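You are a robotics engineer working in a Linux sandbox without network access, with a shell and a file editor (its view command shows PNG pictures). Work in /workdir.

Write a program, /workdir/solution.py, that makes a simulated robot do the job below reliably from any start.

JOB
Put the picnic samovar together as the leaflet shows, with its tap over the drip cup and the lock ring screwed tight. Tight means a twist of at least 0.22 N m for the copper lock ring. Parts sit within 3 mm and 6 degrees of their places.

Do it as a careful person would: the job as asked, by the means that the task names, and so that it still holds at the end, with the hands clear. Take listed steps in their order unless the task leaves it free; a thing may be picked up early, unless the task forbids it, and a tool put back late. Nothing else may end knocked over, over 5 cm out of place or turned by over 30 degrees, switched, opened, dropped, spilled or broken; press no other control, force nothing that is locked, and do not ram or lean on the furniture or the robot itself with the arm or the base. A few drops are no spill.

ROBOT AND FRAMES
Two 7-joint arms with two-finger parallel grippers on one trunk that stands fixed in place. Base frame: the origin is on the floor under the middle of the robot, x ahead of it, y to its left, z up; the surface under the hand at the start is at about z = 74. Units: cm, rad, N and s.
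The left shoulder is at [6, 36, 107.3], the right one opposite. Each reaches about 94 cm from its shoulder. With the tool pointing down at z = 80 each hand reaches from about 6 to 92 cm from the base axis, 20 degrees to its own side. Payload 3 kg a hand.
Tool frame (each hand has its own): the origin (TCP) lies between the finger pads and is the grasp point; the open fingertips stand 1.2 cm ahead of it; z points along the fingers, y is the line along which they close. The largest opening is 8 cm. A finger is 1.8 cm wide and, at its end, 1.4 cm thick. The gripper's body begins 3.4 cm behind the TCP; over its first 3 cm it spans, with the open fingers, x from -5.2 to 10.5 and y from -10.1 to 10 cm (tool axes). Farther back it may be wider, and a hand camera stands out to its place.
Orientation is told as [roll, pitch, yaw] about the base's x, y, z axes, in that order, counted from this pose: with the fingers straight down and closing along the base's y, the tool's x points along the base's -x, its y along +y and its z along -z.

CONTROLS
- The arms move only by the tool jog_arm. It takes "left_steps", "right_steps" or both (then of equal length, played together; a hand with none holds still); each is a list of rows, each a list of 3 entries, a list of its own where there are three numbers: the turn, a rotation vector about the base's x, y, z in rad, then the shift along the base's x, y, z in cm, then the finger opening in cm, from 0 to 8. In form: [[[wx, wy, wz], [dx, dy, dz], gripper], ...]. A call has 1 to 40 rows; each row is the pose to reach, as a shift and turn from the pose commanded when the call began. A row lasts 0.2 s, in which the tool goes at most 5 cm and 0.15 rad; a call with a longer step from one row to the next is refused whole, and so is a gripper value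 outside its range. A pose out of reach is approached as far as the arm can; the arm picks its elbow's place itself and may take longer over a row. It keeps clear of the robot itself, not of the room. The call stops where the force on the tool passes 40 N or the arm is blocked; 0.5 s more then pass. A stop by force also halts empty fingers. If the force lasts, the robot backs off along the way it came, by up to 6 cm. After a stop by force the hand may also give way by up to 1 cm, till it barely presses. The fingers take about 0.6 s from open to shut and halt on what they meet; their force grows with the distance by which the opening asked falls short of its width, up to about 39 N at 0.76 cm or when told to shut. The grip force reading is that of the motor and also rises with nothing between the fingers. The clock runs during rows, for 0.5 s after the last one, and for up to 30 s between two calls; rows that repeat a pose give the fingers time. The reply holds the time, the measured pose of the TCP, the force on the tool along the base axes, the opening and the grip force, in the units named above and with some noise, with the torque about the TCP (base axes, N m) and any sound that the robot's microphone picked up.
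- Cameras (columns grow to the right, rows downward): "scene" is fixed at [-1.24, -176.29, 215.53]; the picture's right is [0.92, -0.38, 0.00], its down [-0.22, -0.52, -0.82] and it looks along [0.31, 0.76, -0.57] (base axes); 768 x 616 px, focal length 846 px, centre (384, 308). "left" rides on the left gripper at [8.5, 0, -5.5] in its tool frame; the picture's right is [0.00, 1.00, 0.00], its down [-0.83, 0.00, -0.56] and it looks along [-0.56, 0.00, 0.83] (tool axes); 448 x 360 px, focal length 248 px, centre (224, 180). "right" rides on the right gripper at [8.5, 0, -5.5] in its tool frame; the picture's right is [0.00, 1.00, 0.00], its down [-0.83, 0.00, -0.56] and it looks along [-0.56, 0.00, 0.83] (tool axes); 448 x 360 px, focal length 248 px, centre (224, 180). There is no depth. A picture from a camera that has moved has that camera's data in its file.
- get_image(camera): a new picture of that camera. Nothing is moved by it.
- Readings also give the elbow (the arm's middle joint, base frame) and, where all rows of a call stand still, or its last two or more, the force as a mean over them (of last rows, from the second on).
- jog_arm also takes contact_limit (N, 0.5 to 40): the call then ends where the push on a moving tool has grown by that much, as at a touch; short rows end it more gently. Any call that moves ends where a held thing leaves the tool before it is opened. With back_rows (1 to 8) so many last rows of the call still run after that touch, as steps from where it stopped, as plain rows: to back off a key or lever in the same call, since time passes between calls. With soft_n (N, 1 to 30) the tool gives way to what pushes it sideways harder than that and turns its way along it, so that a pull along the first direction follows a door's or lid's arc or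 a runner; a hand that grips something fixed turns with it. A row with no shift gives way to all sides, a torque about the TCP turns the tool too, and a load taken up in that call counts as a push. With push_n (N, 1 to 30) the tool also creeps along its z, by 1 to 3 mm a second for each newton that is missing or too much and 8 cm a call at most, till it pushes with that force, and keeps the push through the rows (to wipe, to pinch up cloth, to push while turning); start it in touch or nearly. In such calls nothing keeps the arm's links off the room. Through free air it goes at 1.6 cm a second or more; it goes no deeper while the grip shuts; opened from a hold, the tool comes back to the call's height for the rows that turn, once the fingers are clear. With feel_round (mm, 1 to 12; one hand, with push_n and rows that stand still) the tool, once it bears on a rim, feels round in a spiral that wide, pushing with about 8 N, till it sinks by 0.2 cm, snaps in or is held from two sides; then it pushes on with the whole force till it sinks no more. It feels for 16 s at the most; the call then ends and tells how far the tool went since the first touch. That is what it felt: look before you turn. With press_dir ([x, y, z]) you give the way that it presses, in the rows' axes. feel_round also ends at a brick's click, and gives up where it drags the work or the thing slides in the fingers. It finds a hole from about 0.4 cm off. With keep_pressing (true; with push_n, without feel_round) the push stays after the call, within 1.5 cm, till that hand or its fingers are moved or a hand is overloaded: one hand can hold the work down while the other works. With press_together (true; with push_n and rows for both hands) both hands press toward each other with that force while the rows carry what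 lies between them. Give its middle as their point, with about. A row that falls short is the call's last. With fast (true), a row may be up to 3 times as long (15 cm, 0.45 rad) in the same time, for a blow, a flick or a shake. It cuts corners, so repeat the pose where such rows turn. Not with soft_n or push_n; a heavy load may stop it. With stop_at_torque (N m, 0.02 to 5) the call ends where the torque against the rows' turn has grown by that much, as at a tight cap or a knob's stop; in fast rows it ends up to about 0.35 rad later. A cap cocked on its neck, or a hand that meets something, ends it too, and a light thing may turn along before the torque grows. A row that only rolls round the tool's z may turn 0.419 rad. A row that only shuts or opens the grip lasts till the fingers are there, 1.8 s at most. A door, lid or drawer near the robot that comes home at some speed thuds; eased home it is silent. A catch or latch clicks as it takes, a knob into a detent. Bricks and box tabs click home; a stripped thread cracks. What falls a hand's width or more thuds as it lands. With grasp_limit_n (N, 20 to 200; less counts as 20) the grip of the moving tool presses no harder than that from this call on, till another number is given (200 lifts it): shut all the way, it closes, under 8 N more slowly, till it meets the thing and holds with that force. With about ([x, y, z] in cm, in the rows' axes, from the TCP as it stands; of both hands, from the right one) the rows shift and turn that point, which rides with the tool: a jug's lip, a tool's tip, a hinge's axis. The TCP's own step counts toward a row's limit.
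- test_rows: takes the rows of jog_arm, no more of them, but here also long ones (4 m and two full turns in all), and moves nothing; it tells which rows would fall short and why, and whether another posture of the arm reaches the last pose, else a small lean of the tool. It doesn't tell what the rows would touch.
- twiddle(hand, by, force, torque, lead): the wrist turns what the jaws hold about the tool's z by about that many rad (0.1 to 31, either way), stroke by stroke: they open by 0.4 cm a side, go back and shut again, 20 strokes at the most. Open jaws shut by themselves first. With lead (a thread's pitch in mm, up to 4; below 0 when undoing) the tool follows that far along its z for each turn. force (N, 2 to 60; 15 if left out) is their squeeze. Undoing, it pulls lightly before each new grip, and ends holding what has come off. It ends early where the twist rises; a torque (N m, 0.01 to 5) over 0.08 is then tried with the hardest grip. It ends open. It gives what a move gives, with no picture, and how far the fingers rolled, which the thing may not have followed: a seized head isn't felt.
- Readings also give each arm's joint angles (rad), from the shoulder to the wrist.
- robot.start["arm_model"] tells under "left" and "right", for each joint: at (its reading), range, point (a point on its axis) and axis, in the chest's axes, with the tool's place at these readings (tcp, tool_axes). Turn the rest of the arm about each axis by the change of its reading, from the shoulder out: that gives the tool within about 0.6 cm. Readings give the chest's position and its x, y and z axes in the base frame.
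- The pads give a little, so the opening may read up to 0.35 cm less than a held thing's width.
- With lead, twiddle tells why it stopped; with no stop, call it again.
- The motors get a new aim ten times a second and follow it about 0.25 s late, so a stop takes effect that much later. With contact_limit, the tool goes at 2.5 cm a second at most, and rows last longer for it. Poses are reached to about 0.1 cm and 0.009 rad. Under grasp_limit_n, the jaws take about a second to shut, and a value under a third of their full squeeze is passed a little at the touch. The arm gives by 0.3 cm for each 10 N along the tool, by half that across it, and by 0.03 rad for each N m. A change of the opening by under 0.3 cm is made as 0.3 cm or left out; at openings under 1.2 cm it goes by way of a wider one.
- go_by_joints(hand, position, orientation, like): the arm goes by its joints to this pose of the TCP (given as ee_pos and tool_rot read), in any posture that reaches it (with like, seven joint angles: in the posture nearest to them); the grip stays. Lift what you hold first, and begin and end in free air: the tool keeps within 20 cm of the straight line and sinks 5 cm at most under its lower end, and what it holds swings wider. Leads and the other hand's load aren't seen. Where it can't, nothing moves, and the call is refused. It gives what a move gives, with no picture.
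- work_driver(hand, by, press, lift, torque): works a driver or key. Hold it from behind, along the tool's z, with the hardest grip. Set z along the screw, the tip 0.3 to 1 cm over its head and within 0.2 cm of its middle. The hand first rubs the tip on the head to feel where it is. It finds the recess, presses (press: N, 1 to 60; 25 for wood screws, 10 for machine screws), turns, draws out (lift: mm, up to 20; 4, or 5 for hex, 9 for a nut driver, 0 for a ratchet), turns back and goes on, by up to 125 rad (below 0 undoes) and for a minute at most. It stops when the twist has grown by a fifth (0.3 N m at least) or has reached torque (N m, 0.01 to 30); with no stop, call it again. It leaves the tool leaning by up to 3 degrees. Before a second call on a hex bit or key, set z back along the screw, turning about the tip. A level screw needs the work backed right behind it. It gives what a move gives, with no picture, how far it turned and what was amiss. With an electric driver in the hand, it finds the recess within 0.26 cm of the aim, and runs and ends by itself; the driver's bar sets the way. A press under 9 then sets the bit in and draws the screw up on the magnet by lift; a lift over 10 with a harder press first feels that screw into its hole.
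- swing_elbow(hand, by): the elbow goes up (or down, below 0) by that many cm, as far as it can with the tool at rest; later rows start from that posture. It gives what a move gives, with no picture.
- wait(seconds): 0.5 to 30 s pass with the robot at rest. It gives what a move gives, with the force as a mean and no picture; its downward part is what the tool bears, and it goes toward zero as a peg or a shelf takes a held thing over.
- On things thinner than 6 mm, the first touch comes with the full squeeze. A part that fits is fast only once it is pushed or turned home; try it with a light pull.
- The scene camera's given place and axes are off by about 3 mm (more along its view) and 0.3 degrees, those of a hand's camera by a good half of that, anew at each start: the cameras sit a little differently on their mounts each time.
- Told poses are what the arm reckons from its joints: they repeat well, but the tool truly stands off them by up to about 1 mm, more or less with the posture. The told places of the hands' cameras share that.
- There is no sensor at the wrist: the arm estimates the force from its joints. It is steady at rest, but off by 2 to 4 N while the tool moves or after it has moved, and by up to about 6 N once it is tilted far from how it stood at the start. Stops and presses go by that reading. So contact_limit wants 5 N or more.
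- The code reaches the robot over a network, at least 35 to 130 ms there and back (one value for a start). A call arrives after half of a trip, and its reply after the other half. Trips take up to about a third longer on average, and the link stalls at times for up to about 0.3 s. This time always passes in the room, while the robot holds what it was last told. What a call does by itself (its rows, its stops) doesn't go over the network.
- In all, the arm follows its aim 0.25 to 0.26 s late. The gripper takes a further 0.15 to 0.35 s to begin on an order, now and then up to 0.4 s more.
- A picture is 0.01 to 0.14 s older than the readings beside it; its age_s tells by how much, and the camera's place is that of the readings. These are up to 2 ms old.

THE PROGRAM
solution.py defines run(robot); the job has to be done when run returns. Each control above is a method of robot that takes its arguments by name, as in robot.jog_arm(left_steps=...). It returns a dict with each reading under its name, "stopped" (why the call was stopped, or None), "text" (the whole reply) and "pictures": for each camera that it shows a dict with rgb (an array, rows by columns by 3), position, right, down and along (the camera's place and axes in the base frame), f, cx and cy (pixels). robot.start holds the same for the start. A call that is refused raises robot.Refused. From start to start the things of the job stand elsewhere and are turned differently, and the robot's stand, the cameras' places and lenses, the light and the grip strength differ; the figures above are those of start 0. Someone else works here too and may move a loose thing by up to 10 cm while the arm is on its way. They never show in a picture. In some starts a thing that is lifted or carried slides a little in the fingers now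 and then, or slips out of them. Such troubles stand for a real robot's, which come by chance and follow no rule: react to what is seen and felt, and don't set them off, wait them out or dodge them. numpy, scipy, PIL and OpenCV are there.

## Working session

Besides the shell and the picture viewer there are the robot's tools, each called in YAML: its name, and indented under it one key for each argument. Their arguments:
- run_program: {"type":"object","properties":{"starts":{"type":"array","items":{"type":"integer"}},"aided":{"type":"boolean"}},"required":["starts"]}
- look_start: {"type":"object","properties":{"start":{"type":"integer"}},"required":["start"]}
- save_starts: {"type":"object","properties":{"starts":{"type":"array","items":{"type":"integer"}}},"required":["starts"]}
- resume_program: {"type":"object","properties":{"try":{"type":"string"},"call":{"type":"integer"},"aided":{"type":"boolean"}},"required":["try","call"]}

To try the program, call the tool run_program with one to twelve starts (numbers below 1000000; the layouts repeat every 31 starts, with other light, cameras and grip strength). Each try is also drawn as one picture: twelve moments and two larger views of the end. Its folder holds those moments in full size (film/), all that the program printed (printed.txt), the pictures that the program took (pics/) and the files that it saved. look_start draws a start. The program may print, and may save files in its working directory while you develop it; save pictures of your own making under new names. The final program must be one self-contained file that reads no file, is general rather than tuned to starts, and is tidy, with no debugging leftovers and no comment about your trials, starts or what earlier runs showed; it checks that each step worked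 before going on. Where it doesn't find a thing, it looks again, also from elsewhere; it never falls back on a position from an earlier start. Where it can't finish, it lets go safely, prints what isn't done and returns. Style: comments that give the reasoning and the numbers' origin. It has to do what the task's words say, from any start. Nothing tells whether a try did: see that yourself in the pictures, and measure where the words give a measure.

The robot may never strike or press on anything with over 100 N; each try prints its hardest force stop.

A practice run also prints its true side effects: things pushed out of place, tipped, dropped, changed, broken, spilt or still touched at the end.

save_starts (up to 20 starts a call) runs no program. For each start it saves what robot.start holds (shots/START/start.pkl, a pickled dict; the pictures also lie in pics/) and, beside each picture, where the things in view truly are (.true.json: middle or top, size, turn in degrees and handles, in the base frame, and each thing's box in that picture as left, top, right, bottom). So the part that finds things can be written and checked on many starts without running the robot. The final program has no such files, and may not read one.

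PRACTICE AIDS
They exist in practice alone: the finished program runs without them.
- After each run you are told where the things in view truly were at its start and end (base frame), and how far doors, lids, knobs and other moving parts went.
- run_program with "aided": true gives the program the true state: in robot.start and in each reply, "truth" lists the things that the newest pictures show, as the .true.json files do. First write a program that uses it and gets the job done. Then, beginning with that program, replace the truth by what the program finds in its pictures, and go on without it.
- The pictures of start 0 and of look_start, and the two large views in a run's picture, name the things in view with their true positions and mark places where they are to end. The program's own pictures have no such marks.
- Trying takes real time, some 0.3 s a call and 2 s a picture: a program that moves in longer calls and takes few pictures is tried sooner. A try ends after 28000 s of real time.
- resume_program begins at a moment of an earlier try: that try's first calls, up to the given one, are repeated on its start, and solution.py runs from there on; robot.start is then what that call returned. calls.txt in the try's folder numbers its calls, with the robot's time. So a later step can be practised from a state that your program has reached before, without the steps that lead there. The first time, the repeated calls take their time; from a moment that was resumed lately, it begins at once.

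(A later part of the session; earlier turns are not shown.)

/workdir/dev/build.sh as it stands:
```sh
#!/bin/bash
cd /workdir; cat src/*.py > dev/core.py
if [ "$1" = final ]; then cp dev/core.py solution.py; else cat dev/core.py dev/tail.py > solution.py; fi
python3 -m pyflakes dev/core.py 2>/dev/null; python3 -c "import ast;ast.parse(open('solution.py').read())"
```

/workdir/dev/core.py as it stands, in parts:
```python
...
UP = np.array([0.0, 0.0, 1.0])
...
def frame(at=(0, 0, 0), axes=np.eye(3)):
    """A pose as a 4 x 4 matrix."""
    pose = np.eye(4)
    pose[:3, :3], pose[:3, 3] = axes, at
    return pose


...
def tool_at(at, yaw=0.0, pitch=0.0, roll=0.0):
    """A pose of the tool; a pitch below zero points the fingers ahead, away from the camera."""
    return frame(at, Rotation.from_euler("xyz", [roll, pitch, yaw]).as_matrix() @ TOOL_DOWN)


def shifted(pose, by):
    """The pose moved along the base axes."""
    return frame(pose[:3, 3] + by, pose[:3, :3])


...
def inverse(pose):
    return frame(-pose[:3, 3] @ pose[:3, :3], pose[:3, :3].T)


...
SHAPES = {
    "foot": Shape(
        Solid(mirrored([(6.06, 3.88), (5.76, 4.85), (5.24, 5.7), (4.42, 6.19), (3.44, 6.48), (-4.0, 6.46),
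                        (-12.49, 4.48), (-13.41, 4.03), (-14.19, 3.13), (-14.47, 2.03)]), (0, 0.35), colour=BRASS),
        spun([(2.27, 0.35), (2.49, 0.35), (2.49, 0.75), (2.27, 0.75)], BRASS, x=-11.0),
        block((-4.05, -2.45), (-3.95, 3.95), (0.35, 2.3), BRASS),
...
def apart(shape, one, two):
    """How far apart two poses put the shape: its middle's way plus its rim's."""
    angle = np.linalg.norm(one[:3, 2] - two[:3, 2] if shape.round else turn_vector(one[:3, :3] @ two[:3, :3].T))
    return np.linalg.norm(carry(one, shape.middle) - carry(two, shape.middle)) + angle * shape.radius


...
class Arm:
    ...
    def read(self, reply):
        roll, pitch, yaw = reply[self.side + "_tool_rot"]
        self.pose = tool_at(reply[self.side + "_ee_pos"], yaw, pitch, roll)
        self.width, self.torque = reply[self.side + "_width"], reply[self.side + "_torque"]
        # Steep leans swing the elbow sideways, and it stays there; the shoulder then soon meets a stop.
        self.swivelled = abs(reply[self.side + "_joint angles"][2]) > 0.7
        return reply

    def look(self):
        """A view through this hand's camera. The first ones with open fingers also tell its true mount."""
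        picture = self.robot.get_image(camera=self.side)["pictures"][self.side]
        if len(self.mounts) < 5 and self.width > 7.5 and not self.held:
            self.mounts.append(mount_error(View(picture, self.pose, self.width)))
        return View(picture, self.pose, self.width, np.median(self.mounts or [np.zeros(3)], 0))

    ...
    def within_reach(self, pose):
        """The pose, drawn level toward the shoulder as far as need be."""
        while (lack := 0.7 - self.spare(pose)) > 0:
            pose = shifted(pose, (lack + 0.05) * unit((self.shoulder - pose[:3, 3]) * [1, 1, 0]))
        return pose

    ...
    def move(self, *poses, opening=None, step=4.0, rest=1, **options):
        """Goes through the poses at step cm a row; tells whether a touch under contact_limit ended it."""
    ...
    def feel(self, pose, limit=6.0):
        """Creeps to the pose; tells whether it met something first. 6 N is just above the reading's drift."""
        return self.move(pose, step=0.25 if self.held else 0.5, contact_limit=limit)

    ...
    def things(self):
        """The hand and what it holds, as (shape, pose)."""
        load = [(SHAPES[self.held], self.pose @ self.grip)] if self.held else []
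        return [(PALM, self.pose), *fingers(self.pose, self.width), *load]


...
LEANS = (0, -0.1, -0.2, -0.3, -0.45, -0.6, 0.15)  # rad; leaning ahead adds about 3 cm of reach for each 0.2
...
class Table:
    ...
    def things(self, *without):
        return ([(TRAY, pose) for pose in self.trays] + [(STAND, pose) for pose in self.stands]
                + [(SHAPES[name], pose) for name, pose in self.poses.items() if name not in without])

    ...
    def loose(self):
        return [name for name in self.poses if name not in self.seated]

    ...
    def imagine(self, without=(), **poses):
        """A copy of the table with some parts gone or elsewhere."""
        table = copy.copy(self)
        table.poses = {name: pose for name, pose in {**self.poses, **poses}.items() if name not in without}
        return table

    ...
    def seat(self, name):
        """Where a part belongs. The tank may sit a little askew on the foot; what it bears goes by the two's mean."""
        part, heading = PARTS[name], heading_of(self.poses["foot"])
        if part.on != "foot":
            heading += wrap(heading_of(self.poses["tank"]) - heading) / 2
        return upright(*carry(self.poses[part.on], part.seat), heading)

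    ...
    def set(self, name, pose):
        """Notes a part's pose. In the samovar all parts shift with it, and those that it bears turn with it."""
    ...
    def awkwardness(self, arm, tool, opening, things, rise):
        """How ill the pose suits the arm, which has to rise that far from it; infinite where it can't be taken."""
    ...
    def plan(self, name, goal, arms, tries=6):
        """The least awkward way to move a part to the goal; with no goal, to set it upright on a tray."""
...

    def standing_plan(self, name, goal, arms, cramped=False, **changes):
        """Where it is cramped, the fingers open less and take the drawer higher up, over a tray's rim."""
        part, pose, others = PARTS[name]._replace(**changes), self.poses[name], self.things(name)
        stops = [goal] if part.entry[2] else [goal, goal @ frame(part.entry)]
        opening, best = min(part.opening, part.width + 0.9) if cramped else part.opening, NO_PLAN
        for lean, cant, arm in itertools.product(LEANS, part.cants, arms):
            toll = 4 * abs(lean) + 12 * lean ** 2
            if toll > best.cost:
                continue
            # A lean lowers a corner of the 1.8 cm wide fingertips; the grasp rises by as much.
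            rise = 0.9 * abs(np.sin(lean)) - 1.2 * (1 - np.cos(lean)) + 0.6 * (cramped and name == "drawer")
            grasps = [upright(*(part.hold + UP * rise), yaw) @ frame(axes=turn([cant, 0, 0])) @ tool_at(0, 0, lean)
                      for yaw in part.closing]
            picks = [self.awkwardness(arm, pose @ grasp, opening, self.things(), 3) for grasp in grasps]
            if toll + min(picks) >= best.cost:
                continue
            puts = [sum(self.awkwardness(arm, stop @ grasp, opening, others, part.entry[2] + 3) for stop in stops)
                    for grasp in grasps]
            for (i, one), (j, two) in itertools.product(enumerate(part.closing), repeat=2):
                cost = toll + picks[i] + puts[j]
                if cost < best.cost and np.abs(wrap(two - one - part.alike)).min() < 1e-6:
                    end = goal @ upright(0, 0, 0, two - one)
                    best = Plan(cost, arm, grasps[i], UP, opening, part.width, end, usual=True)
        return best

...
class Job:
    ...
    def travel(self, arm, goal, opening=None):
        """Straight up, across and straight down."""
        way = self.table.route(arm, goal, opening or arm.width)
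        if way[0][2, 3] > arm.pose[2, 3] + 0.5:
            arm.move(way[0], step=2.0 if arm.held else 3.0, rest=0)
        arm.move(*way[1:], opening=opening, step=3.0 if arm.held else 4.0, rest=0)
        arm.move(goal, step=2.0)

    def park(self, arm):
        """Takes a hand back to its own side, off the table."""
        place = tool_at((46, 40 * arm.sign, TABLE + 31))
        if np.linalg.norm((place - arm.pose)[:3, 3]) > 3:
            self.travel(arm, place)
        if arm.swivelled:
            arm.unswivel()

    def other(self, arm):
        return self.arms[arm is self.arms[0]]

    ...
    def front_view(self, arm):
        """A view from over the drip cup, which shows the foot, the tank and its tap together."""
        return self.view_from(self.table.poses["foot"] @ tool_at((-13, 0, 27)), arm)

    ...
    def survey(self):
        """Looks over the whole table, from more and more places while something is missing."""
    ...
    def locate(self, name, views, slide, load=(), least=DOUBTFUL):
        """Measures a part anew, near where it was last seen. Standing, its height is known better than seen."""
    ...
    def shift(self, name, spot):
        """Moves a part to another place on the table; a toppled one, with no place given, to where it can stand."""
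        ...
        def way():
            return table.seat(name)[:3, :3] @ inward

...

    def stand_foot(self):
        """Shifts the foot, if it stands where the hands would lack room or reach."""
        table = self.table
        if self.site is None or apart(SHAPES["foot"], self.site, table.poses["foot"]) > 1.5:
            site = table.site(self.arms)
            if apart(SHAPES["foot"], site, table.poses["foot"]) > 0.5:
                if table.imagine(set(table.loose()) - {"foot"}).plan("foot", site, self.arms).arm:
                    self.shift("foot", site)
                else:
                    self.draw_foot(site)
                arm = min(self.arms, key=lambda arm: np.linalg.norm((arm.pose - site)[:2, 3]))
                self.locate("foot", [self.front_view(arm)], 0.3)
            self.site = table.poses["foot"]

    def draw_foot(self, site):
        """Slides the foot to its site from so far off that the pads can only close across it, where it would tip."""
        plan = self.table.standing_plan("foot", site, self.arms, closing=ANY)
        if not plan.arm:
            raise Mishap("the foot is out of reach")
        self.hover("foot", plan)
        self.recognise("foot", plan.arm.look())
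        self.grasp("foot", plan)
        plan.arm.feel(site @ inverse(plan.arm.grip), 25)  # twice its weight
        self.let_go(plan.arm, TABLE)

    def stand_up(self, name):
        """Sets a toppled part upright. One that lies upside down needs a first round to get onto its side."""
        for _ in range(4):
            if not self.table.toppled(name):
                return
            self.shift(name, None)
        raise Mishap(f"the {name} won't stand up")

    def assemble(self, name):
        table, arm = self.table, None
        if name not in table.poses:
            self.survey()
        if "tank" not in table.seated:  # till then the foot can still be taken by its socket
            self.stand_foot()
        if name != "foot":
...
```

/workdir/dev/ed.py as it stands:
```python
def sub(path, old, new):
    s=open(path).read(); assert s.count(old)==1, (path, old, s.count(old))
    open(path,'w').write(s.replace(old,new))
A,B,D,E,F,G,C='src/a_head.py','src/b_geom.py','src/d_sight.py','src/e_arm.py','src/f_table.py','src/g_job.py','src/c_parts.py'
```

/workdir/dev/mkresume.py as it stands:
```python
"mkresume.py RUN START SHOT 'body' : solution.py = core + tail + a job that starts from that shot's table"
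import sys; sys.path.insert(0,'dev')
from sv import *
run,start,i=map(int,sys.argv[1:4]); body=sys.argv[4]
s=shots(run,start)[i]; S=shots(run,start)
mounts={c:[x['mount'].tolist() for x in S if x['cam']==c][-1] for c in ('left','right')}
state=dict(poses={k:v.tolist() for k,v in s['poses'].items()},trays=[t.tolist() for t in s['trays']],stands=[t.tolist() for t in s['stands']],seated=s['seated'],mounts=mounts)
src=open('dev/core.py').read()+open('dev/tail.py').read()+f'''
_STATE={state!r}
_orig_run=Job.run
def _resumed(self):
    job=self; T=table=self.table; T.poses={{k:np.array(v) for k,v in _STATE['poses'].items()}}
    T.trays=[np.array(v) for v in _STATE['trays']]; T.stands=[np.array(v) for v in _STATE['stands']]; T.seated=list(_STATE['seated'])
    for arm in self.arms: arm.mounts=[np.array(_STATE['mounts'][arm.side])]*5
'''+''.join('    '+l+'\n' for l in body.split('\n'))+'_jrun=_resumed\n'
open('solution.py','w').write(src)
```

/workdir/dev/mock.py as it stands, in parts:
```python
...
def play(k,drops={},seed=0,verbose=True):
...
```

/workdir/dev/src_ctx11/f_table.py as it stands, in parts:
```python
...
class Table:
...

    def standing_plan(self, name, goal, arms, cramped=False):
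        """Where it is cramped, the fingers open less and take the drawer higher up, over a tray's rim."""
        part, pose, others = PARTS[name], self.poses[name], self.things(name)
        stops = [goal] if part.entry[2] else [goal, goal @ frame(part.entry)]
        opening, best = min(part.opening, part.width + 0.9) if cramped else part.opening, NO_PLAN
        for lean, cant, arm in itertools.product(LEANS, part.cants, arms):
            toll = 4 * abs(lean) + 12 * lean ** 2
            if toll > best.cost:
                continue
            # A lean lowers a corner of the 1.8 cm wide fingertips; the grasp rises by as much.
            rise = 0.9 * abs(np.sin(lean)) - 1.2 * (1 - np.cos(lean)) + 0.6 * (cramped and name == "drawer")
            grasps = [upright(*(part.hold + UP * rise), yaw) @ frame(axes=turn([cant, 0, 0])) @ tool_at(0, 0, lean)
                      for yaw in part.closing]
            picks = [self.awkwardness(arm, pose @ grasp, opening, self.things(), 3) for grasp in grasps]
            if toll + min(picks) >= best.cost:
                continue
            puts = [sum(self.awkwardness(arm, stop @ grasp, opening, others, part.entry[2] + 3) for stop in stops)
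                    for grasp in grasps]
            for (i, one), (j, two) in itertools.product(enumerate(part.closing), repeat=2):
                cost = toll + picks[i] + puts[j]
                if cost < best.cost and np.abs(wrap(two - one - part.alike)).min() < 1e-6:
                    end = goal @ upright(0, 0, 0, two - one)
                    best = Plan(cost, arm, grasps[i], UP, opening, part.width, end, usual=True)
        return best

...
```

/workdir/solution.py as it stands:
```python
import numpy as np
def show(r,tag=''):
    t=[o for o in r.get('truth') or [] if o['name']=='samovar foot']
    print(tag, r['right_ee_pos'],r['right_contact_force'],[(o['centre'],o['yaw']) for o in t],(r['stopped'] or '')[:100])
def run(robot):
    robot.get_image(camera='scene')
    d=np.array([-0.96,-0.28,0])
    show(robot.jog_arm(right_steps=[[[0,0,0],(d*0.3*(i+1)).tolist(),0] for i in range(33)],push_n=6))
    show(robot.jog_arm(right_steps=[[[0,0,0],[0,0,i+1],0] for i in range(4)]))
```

```bash
cd /workdir && python - <<'E'
import sys; sys.path.append('/workdir/dev')
from ed import *
s=open(G).read()
i=s.index('    def stand_foot(self):'); j=s.index('    def stand_up(self, name):')
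s=s[:i]+'''    def stand_foot(self):
        """Shifts the foot, if it stands where the hands would lack room or reach."""
        table = self.table
        if self.site is None or apart(SHAPES["foot"], self.site, table.poses["foot"]) > 1.5:
            site = table.site(self.arms)
            if not table.imagine(set(table.loose()) - {"foot"}).plan("foot", site, self.arms).arm:
                self.draw_foot(site)
                site = table.site(self.arms)
            if apart(SHAPES["foot"], site, table.poses["foot"]) > 0.5:
                self.shift("foot", site)
                arm = min(self.arms, key=lambda arm: np.linalg.norm((arm.pose - site)[:2, 3]))
                self.locate("foot", [self.front_view(arm)], 0.3)
            self.site = table.poses["foot"]

    def draw_foot(self, site):
        """Slides a foot whose socket is out of reach lengthwise toward its site, the fingertips in the cup's ring."""
        table = self.table
        length = min(-(inverse(table.poses["foot"]) @ site)[0, 3], 11)
        if length < 2 or "cup" in table.seated:
            return

        def tool(lean, height):
            tips = table.seat("cup")[:3, 3] + UP * (height + 0.9 * abs(np.sin(lean)))
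            return tool_at(tips, 0, lean) @ frame((0, 0, -1.2))

        arm, lean = min(itertools.product(self.arms, LEANS), key=lambda way: 10 * abs(way[1])
                        + table.awkwardness(way[0], tool(way[1], 1), 0, table.things(), 4))
        self.park(self.other(arm))
        self.travel(arm, arm.within_reach(tool(lean, 5)), opening=0)
        self.locate("foot", [arm.look()], 0.3)
        arm.move(tool(lean, 1), step=1.0)
        arm.feel(tool(lean, -0.5))
        # Without the push the arm's give would lift the fingertips out of the ring, in which they have 1 cm of play.
        pull = -table.poses["foot"][:3, 0]
        arm.move(shifted(arm.pose, length * pull), step=0.3, push_n=6)
        table.poses["foot"] = shifted(table.poses["foot"], (length - 1) * pull)
        self.survey()

'''+s[j:]
open(G,'w').write(s)
sub(F,'''    def standing_plan(self, name, goal, arms, cramped=False, **changes):''','''    def standing_plan(self, name, goal, arms, cramped=False):''')
sub(F,'''PARTS[name]._replace(**changes), self''','''PARTS[name], self''')
E
sh dev/build.sh;  python dev/mkresume.py 37 68 7 "_SPY[:]=['foot']
job.assemble('foot')
job.assemble('cup')"
```

```text
(no output)
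```

resume_program:
  try: "037_start68"
  call: 29
  aided: true

```text
start 68: the program ran to its end; ended at 198 s after 62 calls; force stops 0; side effects: none; picture: runs/049_start68/film.png
truly, at the start (base frame, cm): samovar foot middle [77.3, -12.2, 77.0], turned -74.0 degrees; ash drawer middle [69.5, -34.6, 75.6], turned -95.0 degrees; samovar tank middle [81.5, 28.2, 82.5], turned -88.0 degrees; iron grate middle [77.9, 15.5, 76.0], turned -88.0 degrees; samovar ring lid middle [87.1, -46.6, 75.9], turned -95.0 degrees; tap key middle [68.9, 15.1, 77.2], turned -88.0 degrees; brass drip cup middle [68.2, 22.1, 75.9], turned -88.0 degrees; samovar crown middle [76.9, -47.8, 76.1], turned -95.0 degrees; blue china cover middle [68.5, -46.6, 76.1], turned -95.0 degrees; blue china pot middle [82.6, -34.0, 77.5], turned -95.0 degrees; copper lock ring middle [67.5, 30.6, 75.2], turned -88.0 degrees; samovar tank tray middle [78.6, 24.0, 74.9], turned -88.0 degrees
truly, at the end (base frame, cm): samovar foot middle [70.5, -5.1, 77.0], turned -82.0 degrees; ash drawer middle [69.5, -34.6, 75.6], turned -95.0 degrees; samovar tank middle [81.5, 28.2, 82.5], turned -88.0 degrees; iron grate middle [77.9, 15.5, 76.0], turned -88.0 degrees; samovar ring lid middle [87.1, -46.6, 75.9], turned -95.0 degrees; brass drip cup middle [63.9, -6.1, 75.7], turned -94.0 degrees; samovar crown middle [76.9, -47.8, 76.1], turned -95.0 degrees; blue china cover middle [68.5, -46.6, 76.1], turned -95.0 degrees; blue china pot middle [82.6, -34.0, 77.5], turned -95.0 degrees; samovar tank tray middle [78.6, 24.0, 74.9], turned -88.0 degrees; china teapot tray middle [79.1, -39.9, 74.7], turned -95.0 degrees
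calls 62 time 197.6 pictures 14
```

```bash
cd /workdir && sh dev/build.sh; df -h /workdir | tail -1; du -sh runs
```

```text
/dev/vda        252G  2.8G   79G   4% /
1.2G	runs
```

run_program:
  starts: [74,75,76,77,78,79,80,81,93,94,95,96]
  aided: true

```text
start 74: the program ran to its end; ended at 554 s after 320 calls; force stops 0; side effects: none; picture: runs/050_start74/film.png
truly, at the start (base frame, cm): samovar foot middle [79.5, -6.9, 77.0], turned -103.0 degrees; ash drawer middle [65.8, -29.4, 75.6], turned -86.0 degrees; samovar tank middle [76.9, 27.4, 82.5], turned -94.0 degrees; iron grate middle [72.0, 15.2, 76.0], turned -94.0 degrees; samovar ring lid middle [85.1, -38.5, 75.9], turned -86.0 degrees; tap key middle [63.0, 15.8, 77.2], turned -94.0 degrees; brass drip cup middle [63.0, 22.8, 75.9], turned -94.0 degrees; samovar crown middle [75.3, -41.2, 76.1], turned -86.0 degrees; blue china cover middle [66.8, -41.4, 76.1], turned -86.0 degrees; blue china pot middle [78.7, -26.7, 77.5], turned -86.0 degrees; copper lock ring middle [63.2, 31.3, 75.2], turned -94.0 degrees; samovar tank tray middle [73.5, 23.6, 74.9], turned -94.0 degrees; china teapot tray middle [76.2, -33.1, 74.7], turned -86.0 degrees
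truly, at the end (base frame, cm): samovar foot middle [70.4, 0.6, 77.0], turned -103.0 degrees; ash drawer middle [74.0, -2.4, 75.4], turned -103.0 degrees; samovar tank middle [71.9, 0.3, 87.1], turned -103.0 degrees; samovar ring lid middle [74.7, -0.3, 91.2], turned -49.0 degrees; tap key middle [66.4, 1.5, 84.4], turned -105.0 degrees; brass drip cup middle [64.0, 2.0, 75.7], turned -165.0 degrees; samovar crown middle [74.8, -0.3, 95.2], turned 7.0 degrees; blue china cover middle [74.8, -0.3, 102.6], turned -53.0 degrees; blue china pot middle [74.9, -0.1, 98.8], turned -102.0 degrees; copper lock ring middle [74.7, -0.3, 93.1], turned -140.0 degrees; samovar tank tray middle [73.5, 23.6, 74.9], turned -94.0 degrees; china teapot tray middle [76.2, -33.1, 74.7], turned -86.0 degrees
calls 320 time 554.4 pictures 76

start 75: the program ran to its end; ended at 617 s after 342 calls; force stops 0; side effects: none; picture: runs/050_start75/film.png
truly, at the start (base frame, cm): samovar foot middle [74.7, -11.7, 77.0], turned -104.0 degrees; ash drawer middle [65.1, -37.2, 75.6], turned -90.0 degrees; samovar tank middle [77.1, 24.9, 82.5], turned -79.0 degrees; iron grate middle [75.6, 11.9, 76.0], turned -79.0 degrees; samovar ring lid middle [83.5, -47.8, 75.9], turned -90.0 degrees; tap key middle [66.8, 10.1, 77.2], turned -79.0 degrees; brass drip cup middle [64.9, 16.8, 75.9], turned -79.0 degrees; samovar crown middle [73.5, -49.8, 76.1], turned -90.0 degrees; blue china cover middle [65.0, -49.2, 76.1], turned -90.0 degrees; blue china pot middle [78.1, -35.6, 77.5], turned -90.0 degrees; copper lock ring middle [62.9, 25.1, 75.2], turned -79.0 degrees; samovar tank tray middle [74.9, 20.4, 74.9], turned -79.0 degrees
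truly, at the end (base frame, cm): samovar foot middle [67.3, -5.9, 77.0], turned -103.0 degrees; ash drawer middle [70.9, -8.9, 75.4], turned -103.0 degrees; samovar tank middle [68.7, -6.1, 87.1], turned -106.0 degrees; samovar ring lid middle [71.6, -6.9, 91.2], turned -46.0 degrees; tap key middle [63.4, -4.6, 84.4], turned -105.0 degrees; brass drip cup middle [60.8, -4.4, 75.7], turned -106.0 degrees; samovar crown middle [71.6, -6.9, 95.2], turned 0.0 degrees; blue china cover middle [71.6, -6.9, 102.6], turned -45.0 degrees; blue china pot middle [71.6, -6.7, 98.8], turned -104.0 degrees; copper lock ring middle [71.5, -6.9, 93.1], turned -102.0 degrees; samovar tank tray middle [74.9, 20.4, 74.9], turned -79.0 degrees
calls 342 time 616.5 pictures 80

start 76: the program ran to its end; ended at 565 s after 318 calls; force stops 0; side effects: none; picture: runs/050_start76/film.png
truly, at the start (base frame, cm): samovar foot middle [75.1, -9.5, 77.0], turned -102.0 degrees; ash drawer middle [65.1, -40.5, 75.6], turned -97.0 degrees; samovar tank middle [77.6, 22.8, 82.5], turned -90.0 degrees; iron grate middle [73.4, 10.3, 76.0], turned -90.0 degrees; samovar ring lid middle [82.2, -53.2, 75.9], turned -97.0 degrees; tap key middle [64.4, 10.4, 77.2], turned -90.0 degrees; brass drip cup middle [64.0, 17.4, 75.9], turned -90.0 degrees; samovar crown middle [72.0, -54.0, 76.1], turned -97.0 degrees; blue china cover middle [63.7, -52.5, 76.1], turned -97.0 degrees; blue china pot middle [78.2, -40.4, 77.5], turned -97.0 degrees; copper lock ring middle [63.7, 25.9, 75.2], turned -90.0 degrees; samovar tank tray middle [74.5, 18.8, 74.9], turned -90.0 degrees; china teapot tray middle [74.5, -46.2, 74.7], turned -97.0 degrees
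truly, at the end (base frame, cm): samovar foot middle [69.2, -5.0, 77.0], turned -101.0 degrees; ash drawer middle [72.9, -7.9, 75.4], turned -101.0 degrees; samovar tank middle [70.4, -5.1, 87.1], turned -102.0 degrees; samovar ring lid middle [73.3, -5.7, 91.2], turned -63.0 degrees; tap key middle [64.9, -4.0, 84.4], turned -102.0 degrees; brass drip cup middle [62.7, -3.8, 75.7], turned -101.0 degrees; samovar crown middle [73.3, -5.6, 95.2], turned -19.0 degrees; blue china cover middle [73.2, -5.6, 102.6], turned -63.0 degrees; blue china pot middle [73.3, -5.4, 98.8], turned -100.0 degrees; copper lock ring middle [73.3, -5.7, 93.1], turned -108.0 degrees; samovar tank tray middle [74.5, 18.8, 74.9], turned -90.0 degrees
calls 318 time 565.0 pictures 76

start 77: the program ran to its end; ended at 576 s after 319 calls; force stops 1, the hardest at 40 N; side effects: none; picture: runs/050_start77/film.png
truly, at the start (base frame, cm): samovar foot middle [78.7, -11.0, 77.0], turned -75.0 degrees; ash drawer middle [68.8, -33.3, 75.6], turned -93.0 degrees; samovar tank middle [82.2, 25.1, 82.5], turned -87.0 degrees; iron grate middle [78.9, 12.4, 76.0], turned -87.0 degrees; samovar ring lid middle [86.8, -44.6, 75.9], turned -93.0 degrees; tap key middle [69.9, 11.8, 77.2], turned -87.0 degrees; brass drip cup middle [69.0, 18.8, 75.9], turned -87.0 degrees; samovar crown middle [76.7, -46.2, 76.1], turned -93.0 degrees; blue china cover middle [68.2, -45.3, 76.1], turned -93.0 degrees; blue china pot middle [81.8, -32.2, 77.5], turned -93.0 degrees; copper lock ring middle [68.2, 27.2, 75.2], turned -87.0 degrees; samovar tank tray middle [79.4, 20.9, 74.9], turned -87.0 degrees; china teapot tray middle [78.6, -38.3, 74.7], turned -93.0 degrees
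truly, at the end (base frame, cm): samovar foot middle [71.2, -3.8, 77.0], turned -89.0 degrees; ash drawer middle [75.4, -5.9, 75.4], turned -89.0 degrees; samovar tank middle [72.4, -3.7, 87.1], turned -90.0 degrees; samovar ring lid middle [75.4, -3.6, 91.2], turned -47.0 degrees; tap key middle [66.8, -3.6, 84.4], turned -91.0 degrees; brass drip cup middle [64.5, -4.0, 75.7], turned -86.0 degrees; samovar crown middle [75.3, -3.6, 95.2], turned -2.0 degrees; blue china cover middle [75.3, -3.6, 102.6], turned -47.0 degrees; blue china pot middle [75.4, -3.4, 98.8], turned -89.0 degrees; copper lock ring middle [75.3, -3.7, 93.1], turned -112.0 degrees
calls 319 time 576.2 pictures 76

start 78: the program ran to its end; ended at 578 s after 325 calls; force stops 0; side effects: none; picture: runs/050_start78/film.png
truly, at the start (base frame, cm): samovar foot middle [80.3, -3.3, 77.0], turned -103.0 degrees; ash drawer middle [66.8, -22.9, 75.6], turned -93.0 degrees; samovar tank middle [77.9, 38.0, 82.5], turned -85.0 degrees; iron grate middle [75.0, 25.2, 76.0], turned -85.0 degrees; samovar ring lid middle [84.7, -34.5, 75.9], turned -93.0 degrees; tap key middle [66.0, 24.4, 77.2], turned -85.0 degrees; brass drip cup middle [64.9, 31.3, 75.9], turned -85.0 degrees; samovar crown middle [74.6, -36.0, 76.1], turned -93.0 degrees; blue china cover middle [66.1, -35.0, 76.1], turned -93.0 degrees; blue china pot middle [79.9, -22.0, 77.5], turned -93.0 degrees; copper lock ring middle [63.8, 39.7, 75.2], turned -85.0 degrees; samovar tank tray middle [75.2, 33.7, 74.9], turned -85.0 degrees; china teapot tray middle [76.5, -28.1, 74.7], turned -93.0 degrees
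truly, at the end (base frame, cm): samovar foot middle [69.5, 5.6, 77.0], turned -104.0 degrees; ash drawer middle [73.1, 2.5, 75.4], turned -104.0 degrees; samovar tank middle [71.0, 5.4, 87.1], turned -105.0 degrees; samovar ring lid middle [73.8, 4.7, 91.2], turned -48.0 degrees; tap key middle [65.6, 6.8, 84.4], turned -104.0 degrees; brass drip cup middle [63.1, 7.3, 75.7], turned -84.0 degrees; samovar crown middle [73.8, 4.7, 95.2], turned -104.0 degrees; blue china cover middle [73.7, 4.8, 102.6], turned -63.0 degrees; blue china pot middle [73.8, 4.9, 98.8], turned -104.0 degrees; copper lock ring middle [73.8, 4.6, 93.1], turned -119.0 degrees; samovar tank tray middle [75.2, 33.7, 74.9], turned -85.0 degrees; china teapot tray middle [76.5, -28.1, 74.7], turned -93.0 degrees
calls 325 time 577.5 pictures 76

start 79: the program ran to its end; ended at 643 s after 339 calls; force stops 0; side effects: none; picture: runs/050_start79/film.png
truly, at the start (base frame, cm): samovar foot middle [68.9, -6.4, 77.0], turned -92.0 degrees; ash drawer middle [64.5, -27.6, 75.6], turned -89.0 degrees; samovar tank middle [77.2, 31.0, 82.5], turned -93.0 degrees; iron grate middle [72.4, 18.8, 76.0], turned -93.0 degrees; samovar ring lid middle [83.1, -37.9, 75.9], turned -89.0 degrees; tap key middle [63.4, 19.3, 77.2], turned -93.0 degrees; brass drip cup middle [63.3, 26.3, 75.9], turned -93.0 degrees; samovar crown middle [73.1, -40.1, 76.1], turned -89.0 degrees; blue china cover middle [64.6, -39.7, 76.1], turned -89.0 degrees; blue china pot middle [77.4, -25.8, 77.5], turned -89.0 degrees; copper lock ring middle [63.5, 34.8, 75.2], turned -93.0 degrees; china teapot tray middle [74.5, -32.1, 74.7], turned -89.0 degrees; samovar tank tray middle [73.9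, 27.2, 74.9], turned -93.0 degrees
truly, at the end (base frame, cm): samovar foot middle [69.1, -1.2, 77.0], turned -97.0 degrees; ash drawer middle [73.0, -3.8, 75.4], turned -97.0 degrees; samovar tank middle [70.6, -1.3, 87.1], turned -98.0 degrees; samovar ring lid middle [73.5, -1.7, 91.2], turned -53.0 degrees; tap key middle [65.0, -0.5, 84.4], turned -98.0 degrees; brass drip cup middle [62.5, -0.4, 75.7], turned -174.0 degrees; samovar crown middle [73.5, -1.7, 95.2], turned -7.0 degrees; blue china cover middle [73.4, -1.8, 102.6], turned -67.0 degrees; blue china pot middle [73.4, -1.5, 98.8], turned -97.0 degrees; copper lock ring middle [73.4, -1.7, 93.1], turned -124.0 degrees; china teapot tray middle [74.5, -32.1, 74.7], turned -89.0 degrees
the foot slipped out of the fingers; trying again
calls 339 time 643.2 pictures 82

start 80: the program ran to its end; ended at 565 s after 317 calls; force stops 0; side effects: none; picture: runs/050_start80/film.png
truly, at the start (base frame, cm): samovar foot middle [75.3, -6.8, 77.0], turned -74.0 degrees; ash drawer middle [67.9, -30.4, 75.6], turned -90.0 degrees; samovar tank middle [82.4, 30.3, 82.5], turned -86.0 degrees; iron grate middle [79.2, 17.5, 76.0], turned -86.0 degrees; samovar ring lid middle [86.4, -41.0, 75.9], turned -90.0 degrees; tap key middle [70.2, 16.9, 77.2], turned -86.0 degrees; brass drip cup middle [69.2, 23.9, 75.9], turned -86.0 degrees; samovar crown middle [76.4, -43.0, 76.1], turned -90.0 degrees; blue china cover middle [67.9, -42.5, 76.1], turned -90.0 degrees; blue china pot middle [80.9, -28.8, 77.5], turned -90.0 degrees; copper lock ring middle [68.4, 32.3, 75.2], turned -86.0 degrees; samovar tank tray middle [79.6, 26.1, 74.9], turned -86.0 degrees
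truly, at the end (base frame, cm): samovar foot middle [72.1, -0.8, 77.0], turned -94.0 degrees; ash drawer middle [76.1, -3.3, 75.4], turned -94.0 degrees; samovar tank middle [73.4, -0.7, 87.1], turned -96.0 degrees; samovar ring lid middle [76.3, -1.0, 91.2], turned -50.0 degrees; tap key middle [67.8, -0.1, 84.4], turned -97.0 degrees; brass drip cup middle [65.4, -0.4, 75.7], turned -90.0 degrees; samovar crown middle [76.2, -1.0, 95.2], turned -5.0 degrees; blue china cover middle [76.2, -1.0, 102.6], turned -65.0 degrees; blue china pot middle [76.2, -0.8, 98.8], turned -95.0 degrees; copper lock ring middle [76.2, -1.0, 93.1], turned -129.0 degrees; china teapot tray middle [77.9, -35.0, 74.7], turned -90.0 degrees
calls 317 time 565.0 pictures 76

start 81: the program ran to its end; ended at 622 s after 370 calls; force stops 0; side effects: none; picture: runs/050_start81/film.png
truly, at the start (base frame, cm): samovar foot middle [76.6, -5.1, 77.0], turned -95.0 degrees; ash drawer middle [65.9, -29.1, 75.6], turned -88.0 degrees; samovar tank middle [77.3, 29.0, 82.5], turned -84.0 degrees; iron grate middle [74.5, 16.1, 76.0], turned -84.0 degrees; samovar ring lid middle [84.7, -39.2, 75.9], turned -88.0 degrees; tap key middle [65.6, 15.1, 77.2], turned -84.0 degrees; brass drip cup middle [64.3, 22.0, 75.9], turned -84.0 degrees; samovar crown middle [74.7, -41.4, 76.1], turned -88.0 degrees; blue china cover middle [66.2, -41.2, 76.1], turned -88.0 degrees; blue china pot middle [78.8, -27.1, 77.5], turned -88.0 degrees; copper lock ring middle [63.1, 30.5, 75.2], turned -84.0 degrees; samovar tank tray middle [74.6, 24.6, 74.9], turned -84.0 degrees; china teapot tray middle [76.0, -33.4, 74.7], turned -88.0 degrees
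truly, at the end (base frame, cm): samovar foot middle [70.9, -0.2, 77.0], turned -100.0 degrees; ash drawer middle [74.6, -3.0, 75.4], turned -100.0 degrees; samovar tank middle [72.4, -0.5, 87.1], turned -100.0 degrees; samovar ring lid middle [75.2, -0.9, 91.2], turned -54.0 degrees; tap key middle [66.8, 0.6, 84.4], turned -100.0 degrees; brass drip cup middle [64.3, 1.0, 75.7], turned -79.0 degrees; samovar crown middle [75.2, -1.0, 95.2], turned -8.0 degrees; blue china cover middle [75.1, -1.1, 102.6], turned -69.0 degrees; blue china pot middle [75.1, -0.9, 98.8], turned -100.0 degrees; copper lock ring middle [75.2, -1.0, 93.1], turned -97.0 degrees; samovar tank tray middle [74.6, 24.6, 74.9], turned -84.0 degrees; china teapot tray middle [76.0, -33.4, 74.7], turned -88.0 degrees
the left arm was held up: out of reach; trying again
calls 370 time 621.6 pictures 88

start 93: the program ran to its end; ended at 593 s after 337 calls; force stops 0; side effects: none; picture: runs/050_start93/film.png
truly, at the start (base frame, cm): samovar foot middle [72.1, 0.0, 77.0], turned -93.0 degrees; ash drawer middle [63.3, -31.0, 75.6], turned -87.0 degrees; samovar tank middle [77.9, 32.2, 82.5], turned -91.0 degrees; iron grate middle [73.6, 19.8, 76.0], turned -91.0 degrees; samovar ring lid middle [82.3, -40.5, 75.9], turned -87.0 degrees; tap key middle [64.6, 20.0, 77.2], turned -91.0 degrees; brass drip cup middle [64.2, 27.0, 75.9], turned -91.0 degrees; samovar crown middle [72.4, -43.0, 76.1], turned -87.0 degrees; blue china cover middle [63.9, -43.0, 76.1], turned -87.0 degrees; blue china pot middle [76.1, -28.6, 77.5], turned -87.0 degrees; copper lock ring middle [64.1, 35.5, 75.2], turned -91.0 degrees; china teapot tray middle [73.5, -35.0,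 74.7], turned -87.0 degrees; samovar tank tray middle [74.7, 28.3, 74.9], turned -91.0 degrees
truly, at the end (base frame, cm): samovar foot middle [70.9, 0.4, 77.0], turned -99.0 degrees; ash drawer middle [74.8, -2.4, 75.4], turned -99.0 degrees; samovar tank middle [72.4, 0.3, 87.1], turned -100.0 degrees; samovar ring lid middle [75.3, -0.3, 91.2], turned -69.0 degrees; tap key middle [66.9, 1.2, 84.4], turned -100.0 degrees; brass drip cup middle [64.4, 1.4, 75.7], turned -160.0 degrees; samovar crown middle [75.3, -0.3, 95.2], turned -7.0 degrees; blue china cover middle [75.2, -0.3, 102.6], turned -66.0 degrees; blue china pot middle [75.2, -0.1, 98.8], turned -99.0 degrees; copper lock ring middle [75.3, -0.2, 93.1], turned -124.0 degrees; china teapot tray middle [73.5, -35.0, 74.7], turned -87.0 degrees; samovar tank tray middle [74.7, 28.3, 74.9], turned -91.0 degrees
calls 337 time 592.9 pictures 80

start 94: the program ran to its end; ended at 564 s after 321 calls; force stops 0; side effects: none; picture: runs/050_start94/film.png
truly, at the start (base frame, cm): samovar foot middle [80.5, -6.1, 77.0], turned -109.0 degrees; ash drawer middle [64.3, -38.1, 75.6], turned -82.0 degrees; samovar tank middle [76.2, 23.5, 82.5], turned -89.0 degrees; iron grate middle [72.3, 10.9, 76.0], turned -89.0 degrees; samovar ring lid middle [84.0, -46.1, 75.9], turned -82.0 degrees; tap key middle [63.3, 10.8, 77.2], turned -89.0 degrees; brass drip cup middle [62.7, 17.8, 75.9], turned -89.0 degrees; samovar crown middle [74.3, -49.4, 76.1], turned -82.0 degrees; blue china cover middle [65.9, -50.0, 76.1], turned -82.0 degrees; blue china pot middle [76.9, -34.7, 77.5], turned -82.0 degrees; copper lock ring middle [62.3, 26.3, 75.2], turned -89.0 degrees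; samovar tank tray middle [73.2, 19.4, 74.9], turned -89.0 degrees; china teapot tray middle [74.8, -41.3, 74.7], turned -82.0 degrees
truly, at the end (base frame, cm): samovar foot middle [69.9, -2.1, 77.0], turned -101.0 degrees; ash drawer middle [73.6, -5.1, 75.4], turned -101.0 degrees; samovar tank middle [71.3, -2.4, 87.1], turned -103.0 degrees; samovar ring lid middle [74.3, -3.0, 91.2], turned -36.0 degrees; tap key middle [65.8, -1.1, 84.4], turned -103.0 degrees; brass drip cup middle [63.3, -0.9, 75.7], turned -100.0 degrees; samovar crown middle [74.2, -3.1, 95.2], turned 10.0 degrees; blue china cover middle [74.1, -3.1, 102.6], turned -30.0 degrees; blue china pot middle [74.2, -2.8, 98.8], turned -102.0 degrees; copper lock ring middle [74.2, -3.0, 93.1], turned -111.0 degrees; samovar tank tray middle [73.2, 19.4, 74.9], turned -89.0 degrees; china teapot tray middle [74.8, -41.3, 74.7], turned -82.0 degrees
calls 321 time 564.1 pictures 76

start 95: the program ran to its end; ended at 565 s after 319 calls; force stops 0; side effects: none; picture: runs/050_start95/film.png
truly, at the start (base frame, cm): samovar foot middle [72.3, 0.2, 77.0], turned -91.0 degrees; ash drawer middle [65.6, -29.9, 75.6], turned -86.0 degrees; samovar tank middle [77.8, 32.0, 82.5], turned -82.0 degrees; iron grate middle [75.5, 19.0, 76.0], turned -82.0 degrees; samovar ring lid middle [84.8, -39.0, 75.9], turned -86.0 degrees; tap key middle [66.6, 17.7, 77.2], turned -82.0 degrees; brass drip cup middle [65.1, 24.6, 75.9], turned -82.0 degrees; samovar crown middle [75.0, -41.8, 76.1], turned -86.0 degrees; blue china cover middle [66.5, -41.9, 76.1], turned -86.0 degrees; blue china pot middle [78.4, -27.3, 77.5], turned -86.0 degrees; copper lock ring middle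 [63.6, 33.0, 75.2], turned -82.0 degrees; samovar tank tray middle [75.3, 27.6, 74.9], turned -82.0 degrees
truly, at the end (base frame, cm): samovar foot middle [70.8, 0.7, 77.0], turned -99.0 degrees; ash drawer middle [74.7, -2.1, 75.4], turned -99.0 degrees; samovar tank middle [72.3, 0.5, 87.1], turned -100.0 degrees; samovar ring lid middle [75.2, 0.0, 91.2], turned -66.0 degrees; tap key middle [66.8, 1.5, 84.4], turned -101.0 degrees; brass drip cup middle [64.2, 1.6, 75.7], turned -165.0 degrees; samovar crown middle [75.2, 0.0, 95.2], turned -1.0 degrees; blue china cover middle [75.2, -0.1, 102.6], turned -65.0 degrees; blue china pot middle [75.2, 0.2, 98.8], turned -99.0 degrees; copper lock ring middle [75.2, 0.0, 93.1], turned -114.0 degrees; china teapot tray middle [75.9, -33.7, 74.7], turned -86.0 degrees; samovar tank tray middle [75.3, 27.6, 74.9], turned -82.0 degrees
calls 319 time 564.8 pictures 76

start 96: the program ran to its end; ended at 595 s after 338 calls; force stops 0; side effects: none; picture: runs/050_start96/film.png
truly, at the start (base frame, cm): samovar foot middle [79.9, 2.2, 77.0], turned -108.0 degrees; ash drawer middle [64.5, -28.9, 75.6], turned -91.0 degrees; samovar tank middle [76.3, 31.7, 82.5], turned -88.0 degrees; iron grate middle [72.8, 19.0, 76.0], turned -88.0 degrees; samovar ring lid middle [82.9, -39.7, 75.9], turned -91.0 degrees; tap key middle [63.8, 18.7, 77.2], turned -88.0 degrees; brass drip cup middle [63.0, 25.6, 75.9], turned -88.0 degrees; samovar crown middle [72.9, -41.6, 76.1], turned -91.0 degrees; blue china cover middle [64.4, -41.0, 76.1], turned -91.0 degrees; blue china pot middle [77.5, -27.4, 77.5], turned -91.0 degrees; copper lock ring middle [62.3, 34.1, 75.2], turned -88.0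 degrees; samovar tank tray middle [73.4, 27.6, 74.9], turned -88.0 degrees; china teapot tray middle [74.5, -33.6, 74.7], turned -91.0 degrees
truly, at the end (base frame, cm): samovar foot middle [70.8, 2.9, 77.0], turned -100.0 degrees; ash drawer middle [74.6, 0.0, 75.4], turned -100.0 degrees; samovar tank middle [72.3, 2.6, 87.1], turned -101.0 degrees; samovar ring lid middle [75.2, 2.1, 91.2], turned -43.0 degrees; tap key middle [66.8, 3.6, 84.4], turned -100.0 degrees; brass drip cup middle [64.3, 4.0, 75.7], turned -82.0 degrees; samovar crown middle [75.2, 2.1, 95.2], turned 4.0 degrees; blue china cover middle [75.1, 2.0, 102.6], turned -56.0 degrees; blue china pot middle [75.1, 2.2, 98.8], turned -100.0 degrees; copper lock ring middle [75.1, 2.0, 93.1], turned -120.0 degrees; samovar tank tray middle [73.4, 27.6, 74.9], turned -88.0 degrees; china teapot tray middle [74.5, -33.6, 74.7], turned -91.0 degrees
calls 338 time 594.5 pictures 80
```

```bash
cd /workdir; for k in 74 75 76 77 78 79 80 81 93 94 95 96; do echo "== $k: $(grep "TWIST\|TURN_BACK\|CHECK_SEAT tank\|CHECK_SEAT key\|CHECK_SEAT pot" runs/050_start$k/log.txt | sed 's/^\[[^]]*\] //; s/off \[[^]]*\] askew//; s/CHECK_SEAT //' | tr '\n' ';')"; grep -n "heard\|MISHAP\|passed 40\|force on the tool passed" runs/050_start$k/log.txt | cut -c1-330; done
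```

```text
== 74: tank  -0.6;key  -1.6;tank  -0.4;TWIST 0.42;tank  -0.6;key  -1.1;pot  -0.1;
== 75: tank  -0.6;key  0.9;tank  -1.4;TWIST 0.27;TWIST 0.37;tank  -2.9;key  -12.9;TURN_BACK key ;key  -0.6;pot  0.2;
== 76: tank  -1.0;key  -0.8;tank  -0.5;TWIST 0.45;tank  -1.2;key  -0.4;pot  0.6;
== 77: tank  -0.9;key  -1.3;tank  -1.2;TWIST 0.47;tank  -1.2;key  -1.8;pot  0.4;
530:[264   494]   jog_ r 3  [76.68, -46.18, 77.2] [-0.007, 0.002, -1.042] F [0.8, -1.0, 0.1] w 5.75 37.9 stopped in row 1 (right hand): the force on the tool passed its limit at 40 N (the readings are from after the stop); the commanded pose is now the me ['stops so far: 1, the hardest at 40 N']
== 78: tank  -0.8;key  1.5;tank  -0.9;TWIST 0.01;TWIST 0.37;tank  -1.8;key  0.5;pot  -0.1;
== 79: tank  -0.4;key  -0.0;tank  0.2;TWIST 0.46;tank  -1.1;key  4.6;TURN_BACK key ;key  0.7;pot  0.4;
88:[ 23    62] MISHAP in shift the foot slipped out of the fingers
== 80: tank  -0.7;key  -0.7;tank  -0.6;TWIST 0.21;TWIST 0.37;tank  -2.2;key  -1.5;pot  0.1;
== 81: tank  -0.8;key  0.1;tank  -0.3;TWIST 0.54;tank  -0.8;key  0.2;pot  -0.0;
421:[197   314] MISHAP in put the left arm was held up: out of reach
== 93: tank  -0.2;key  -0.1;tank  0.3;TWIST 0.44;tank  -2.3;key  -4.7;TURN_BACK key ;key  0.6;pot  0.4;
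== 94: tank  -0.5;key  0.9;tank  -0.1;TWIST 0.68;tank  -1.7;key  1.0;pot  0.4;
== 95: tank  -0.2;key  -0.0;tank  0.5;TWIST 0.54;tank  -1.5;key  -0.6;pot  0.6;
== 96: tank  -0.1;key  -1.1;tank  -0.3;TWIST 0.37;tank  -0.9;key  -5.7;TURN_BACK key ;key  0.2;pot  0.7;
```

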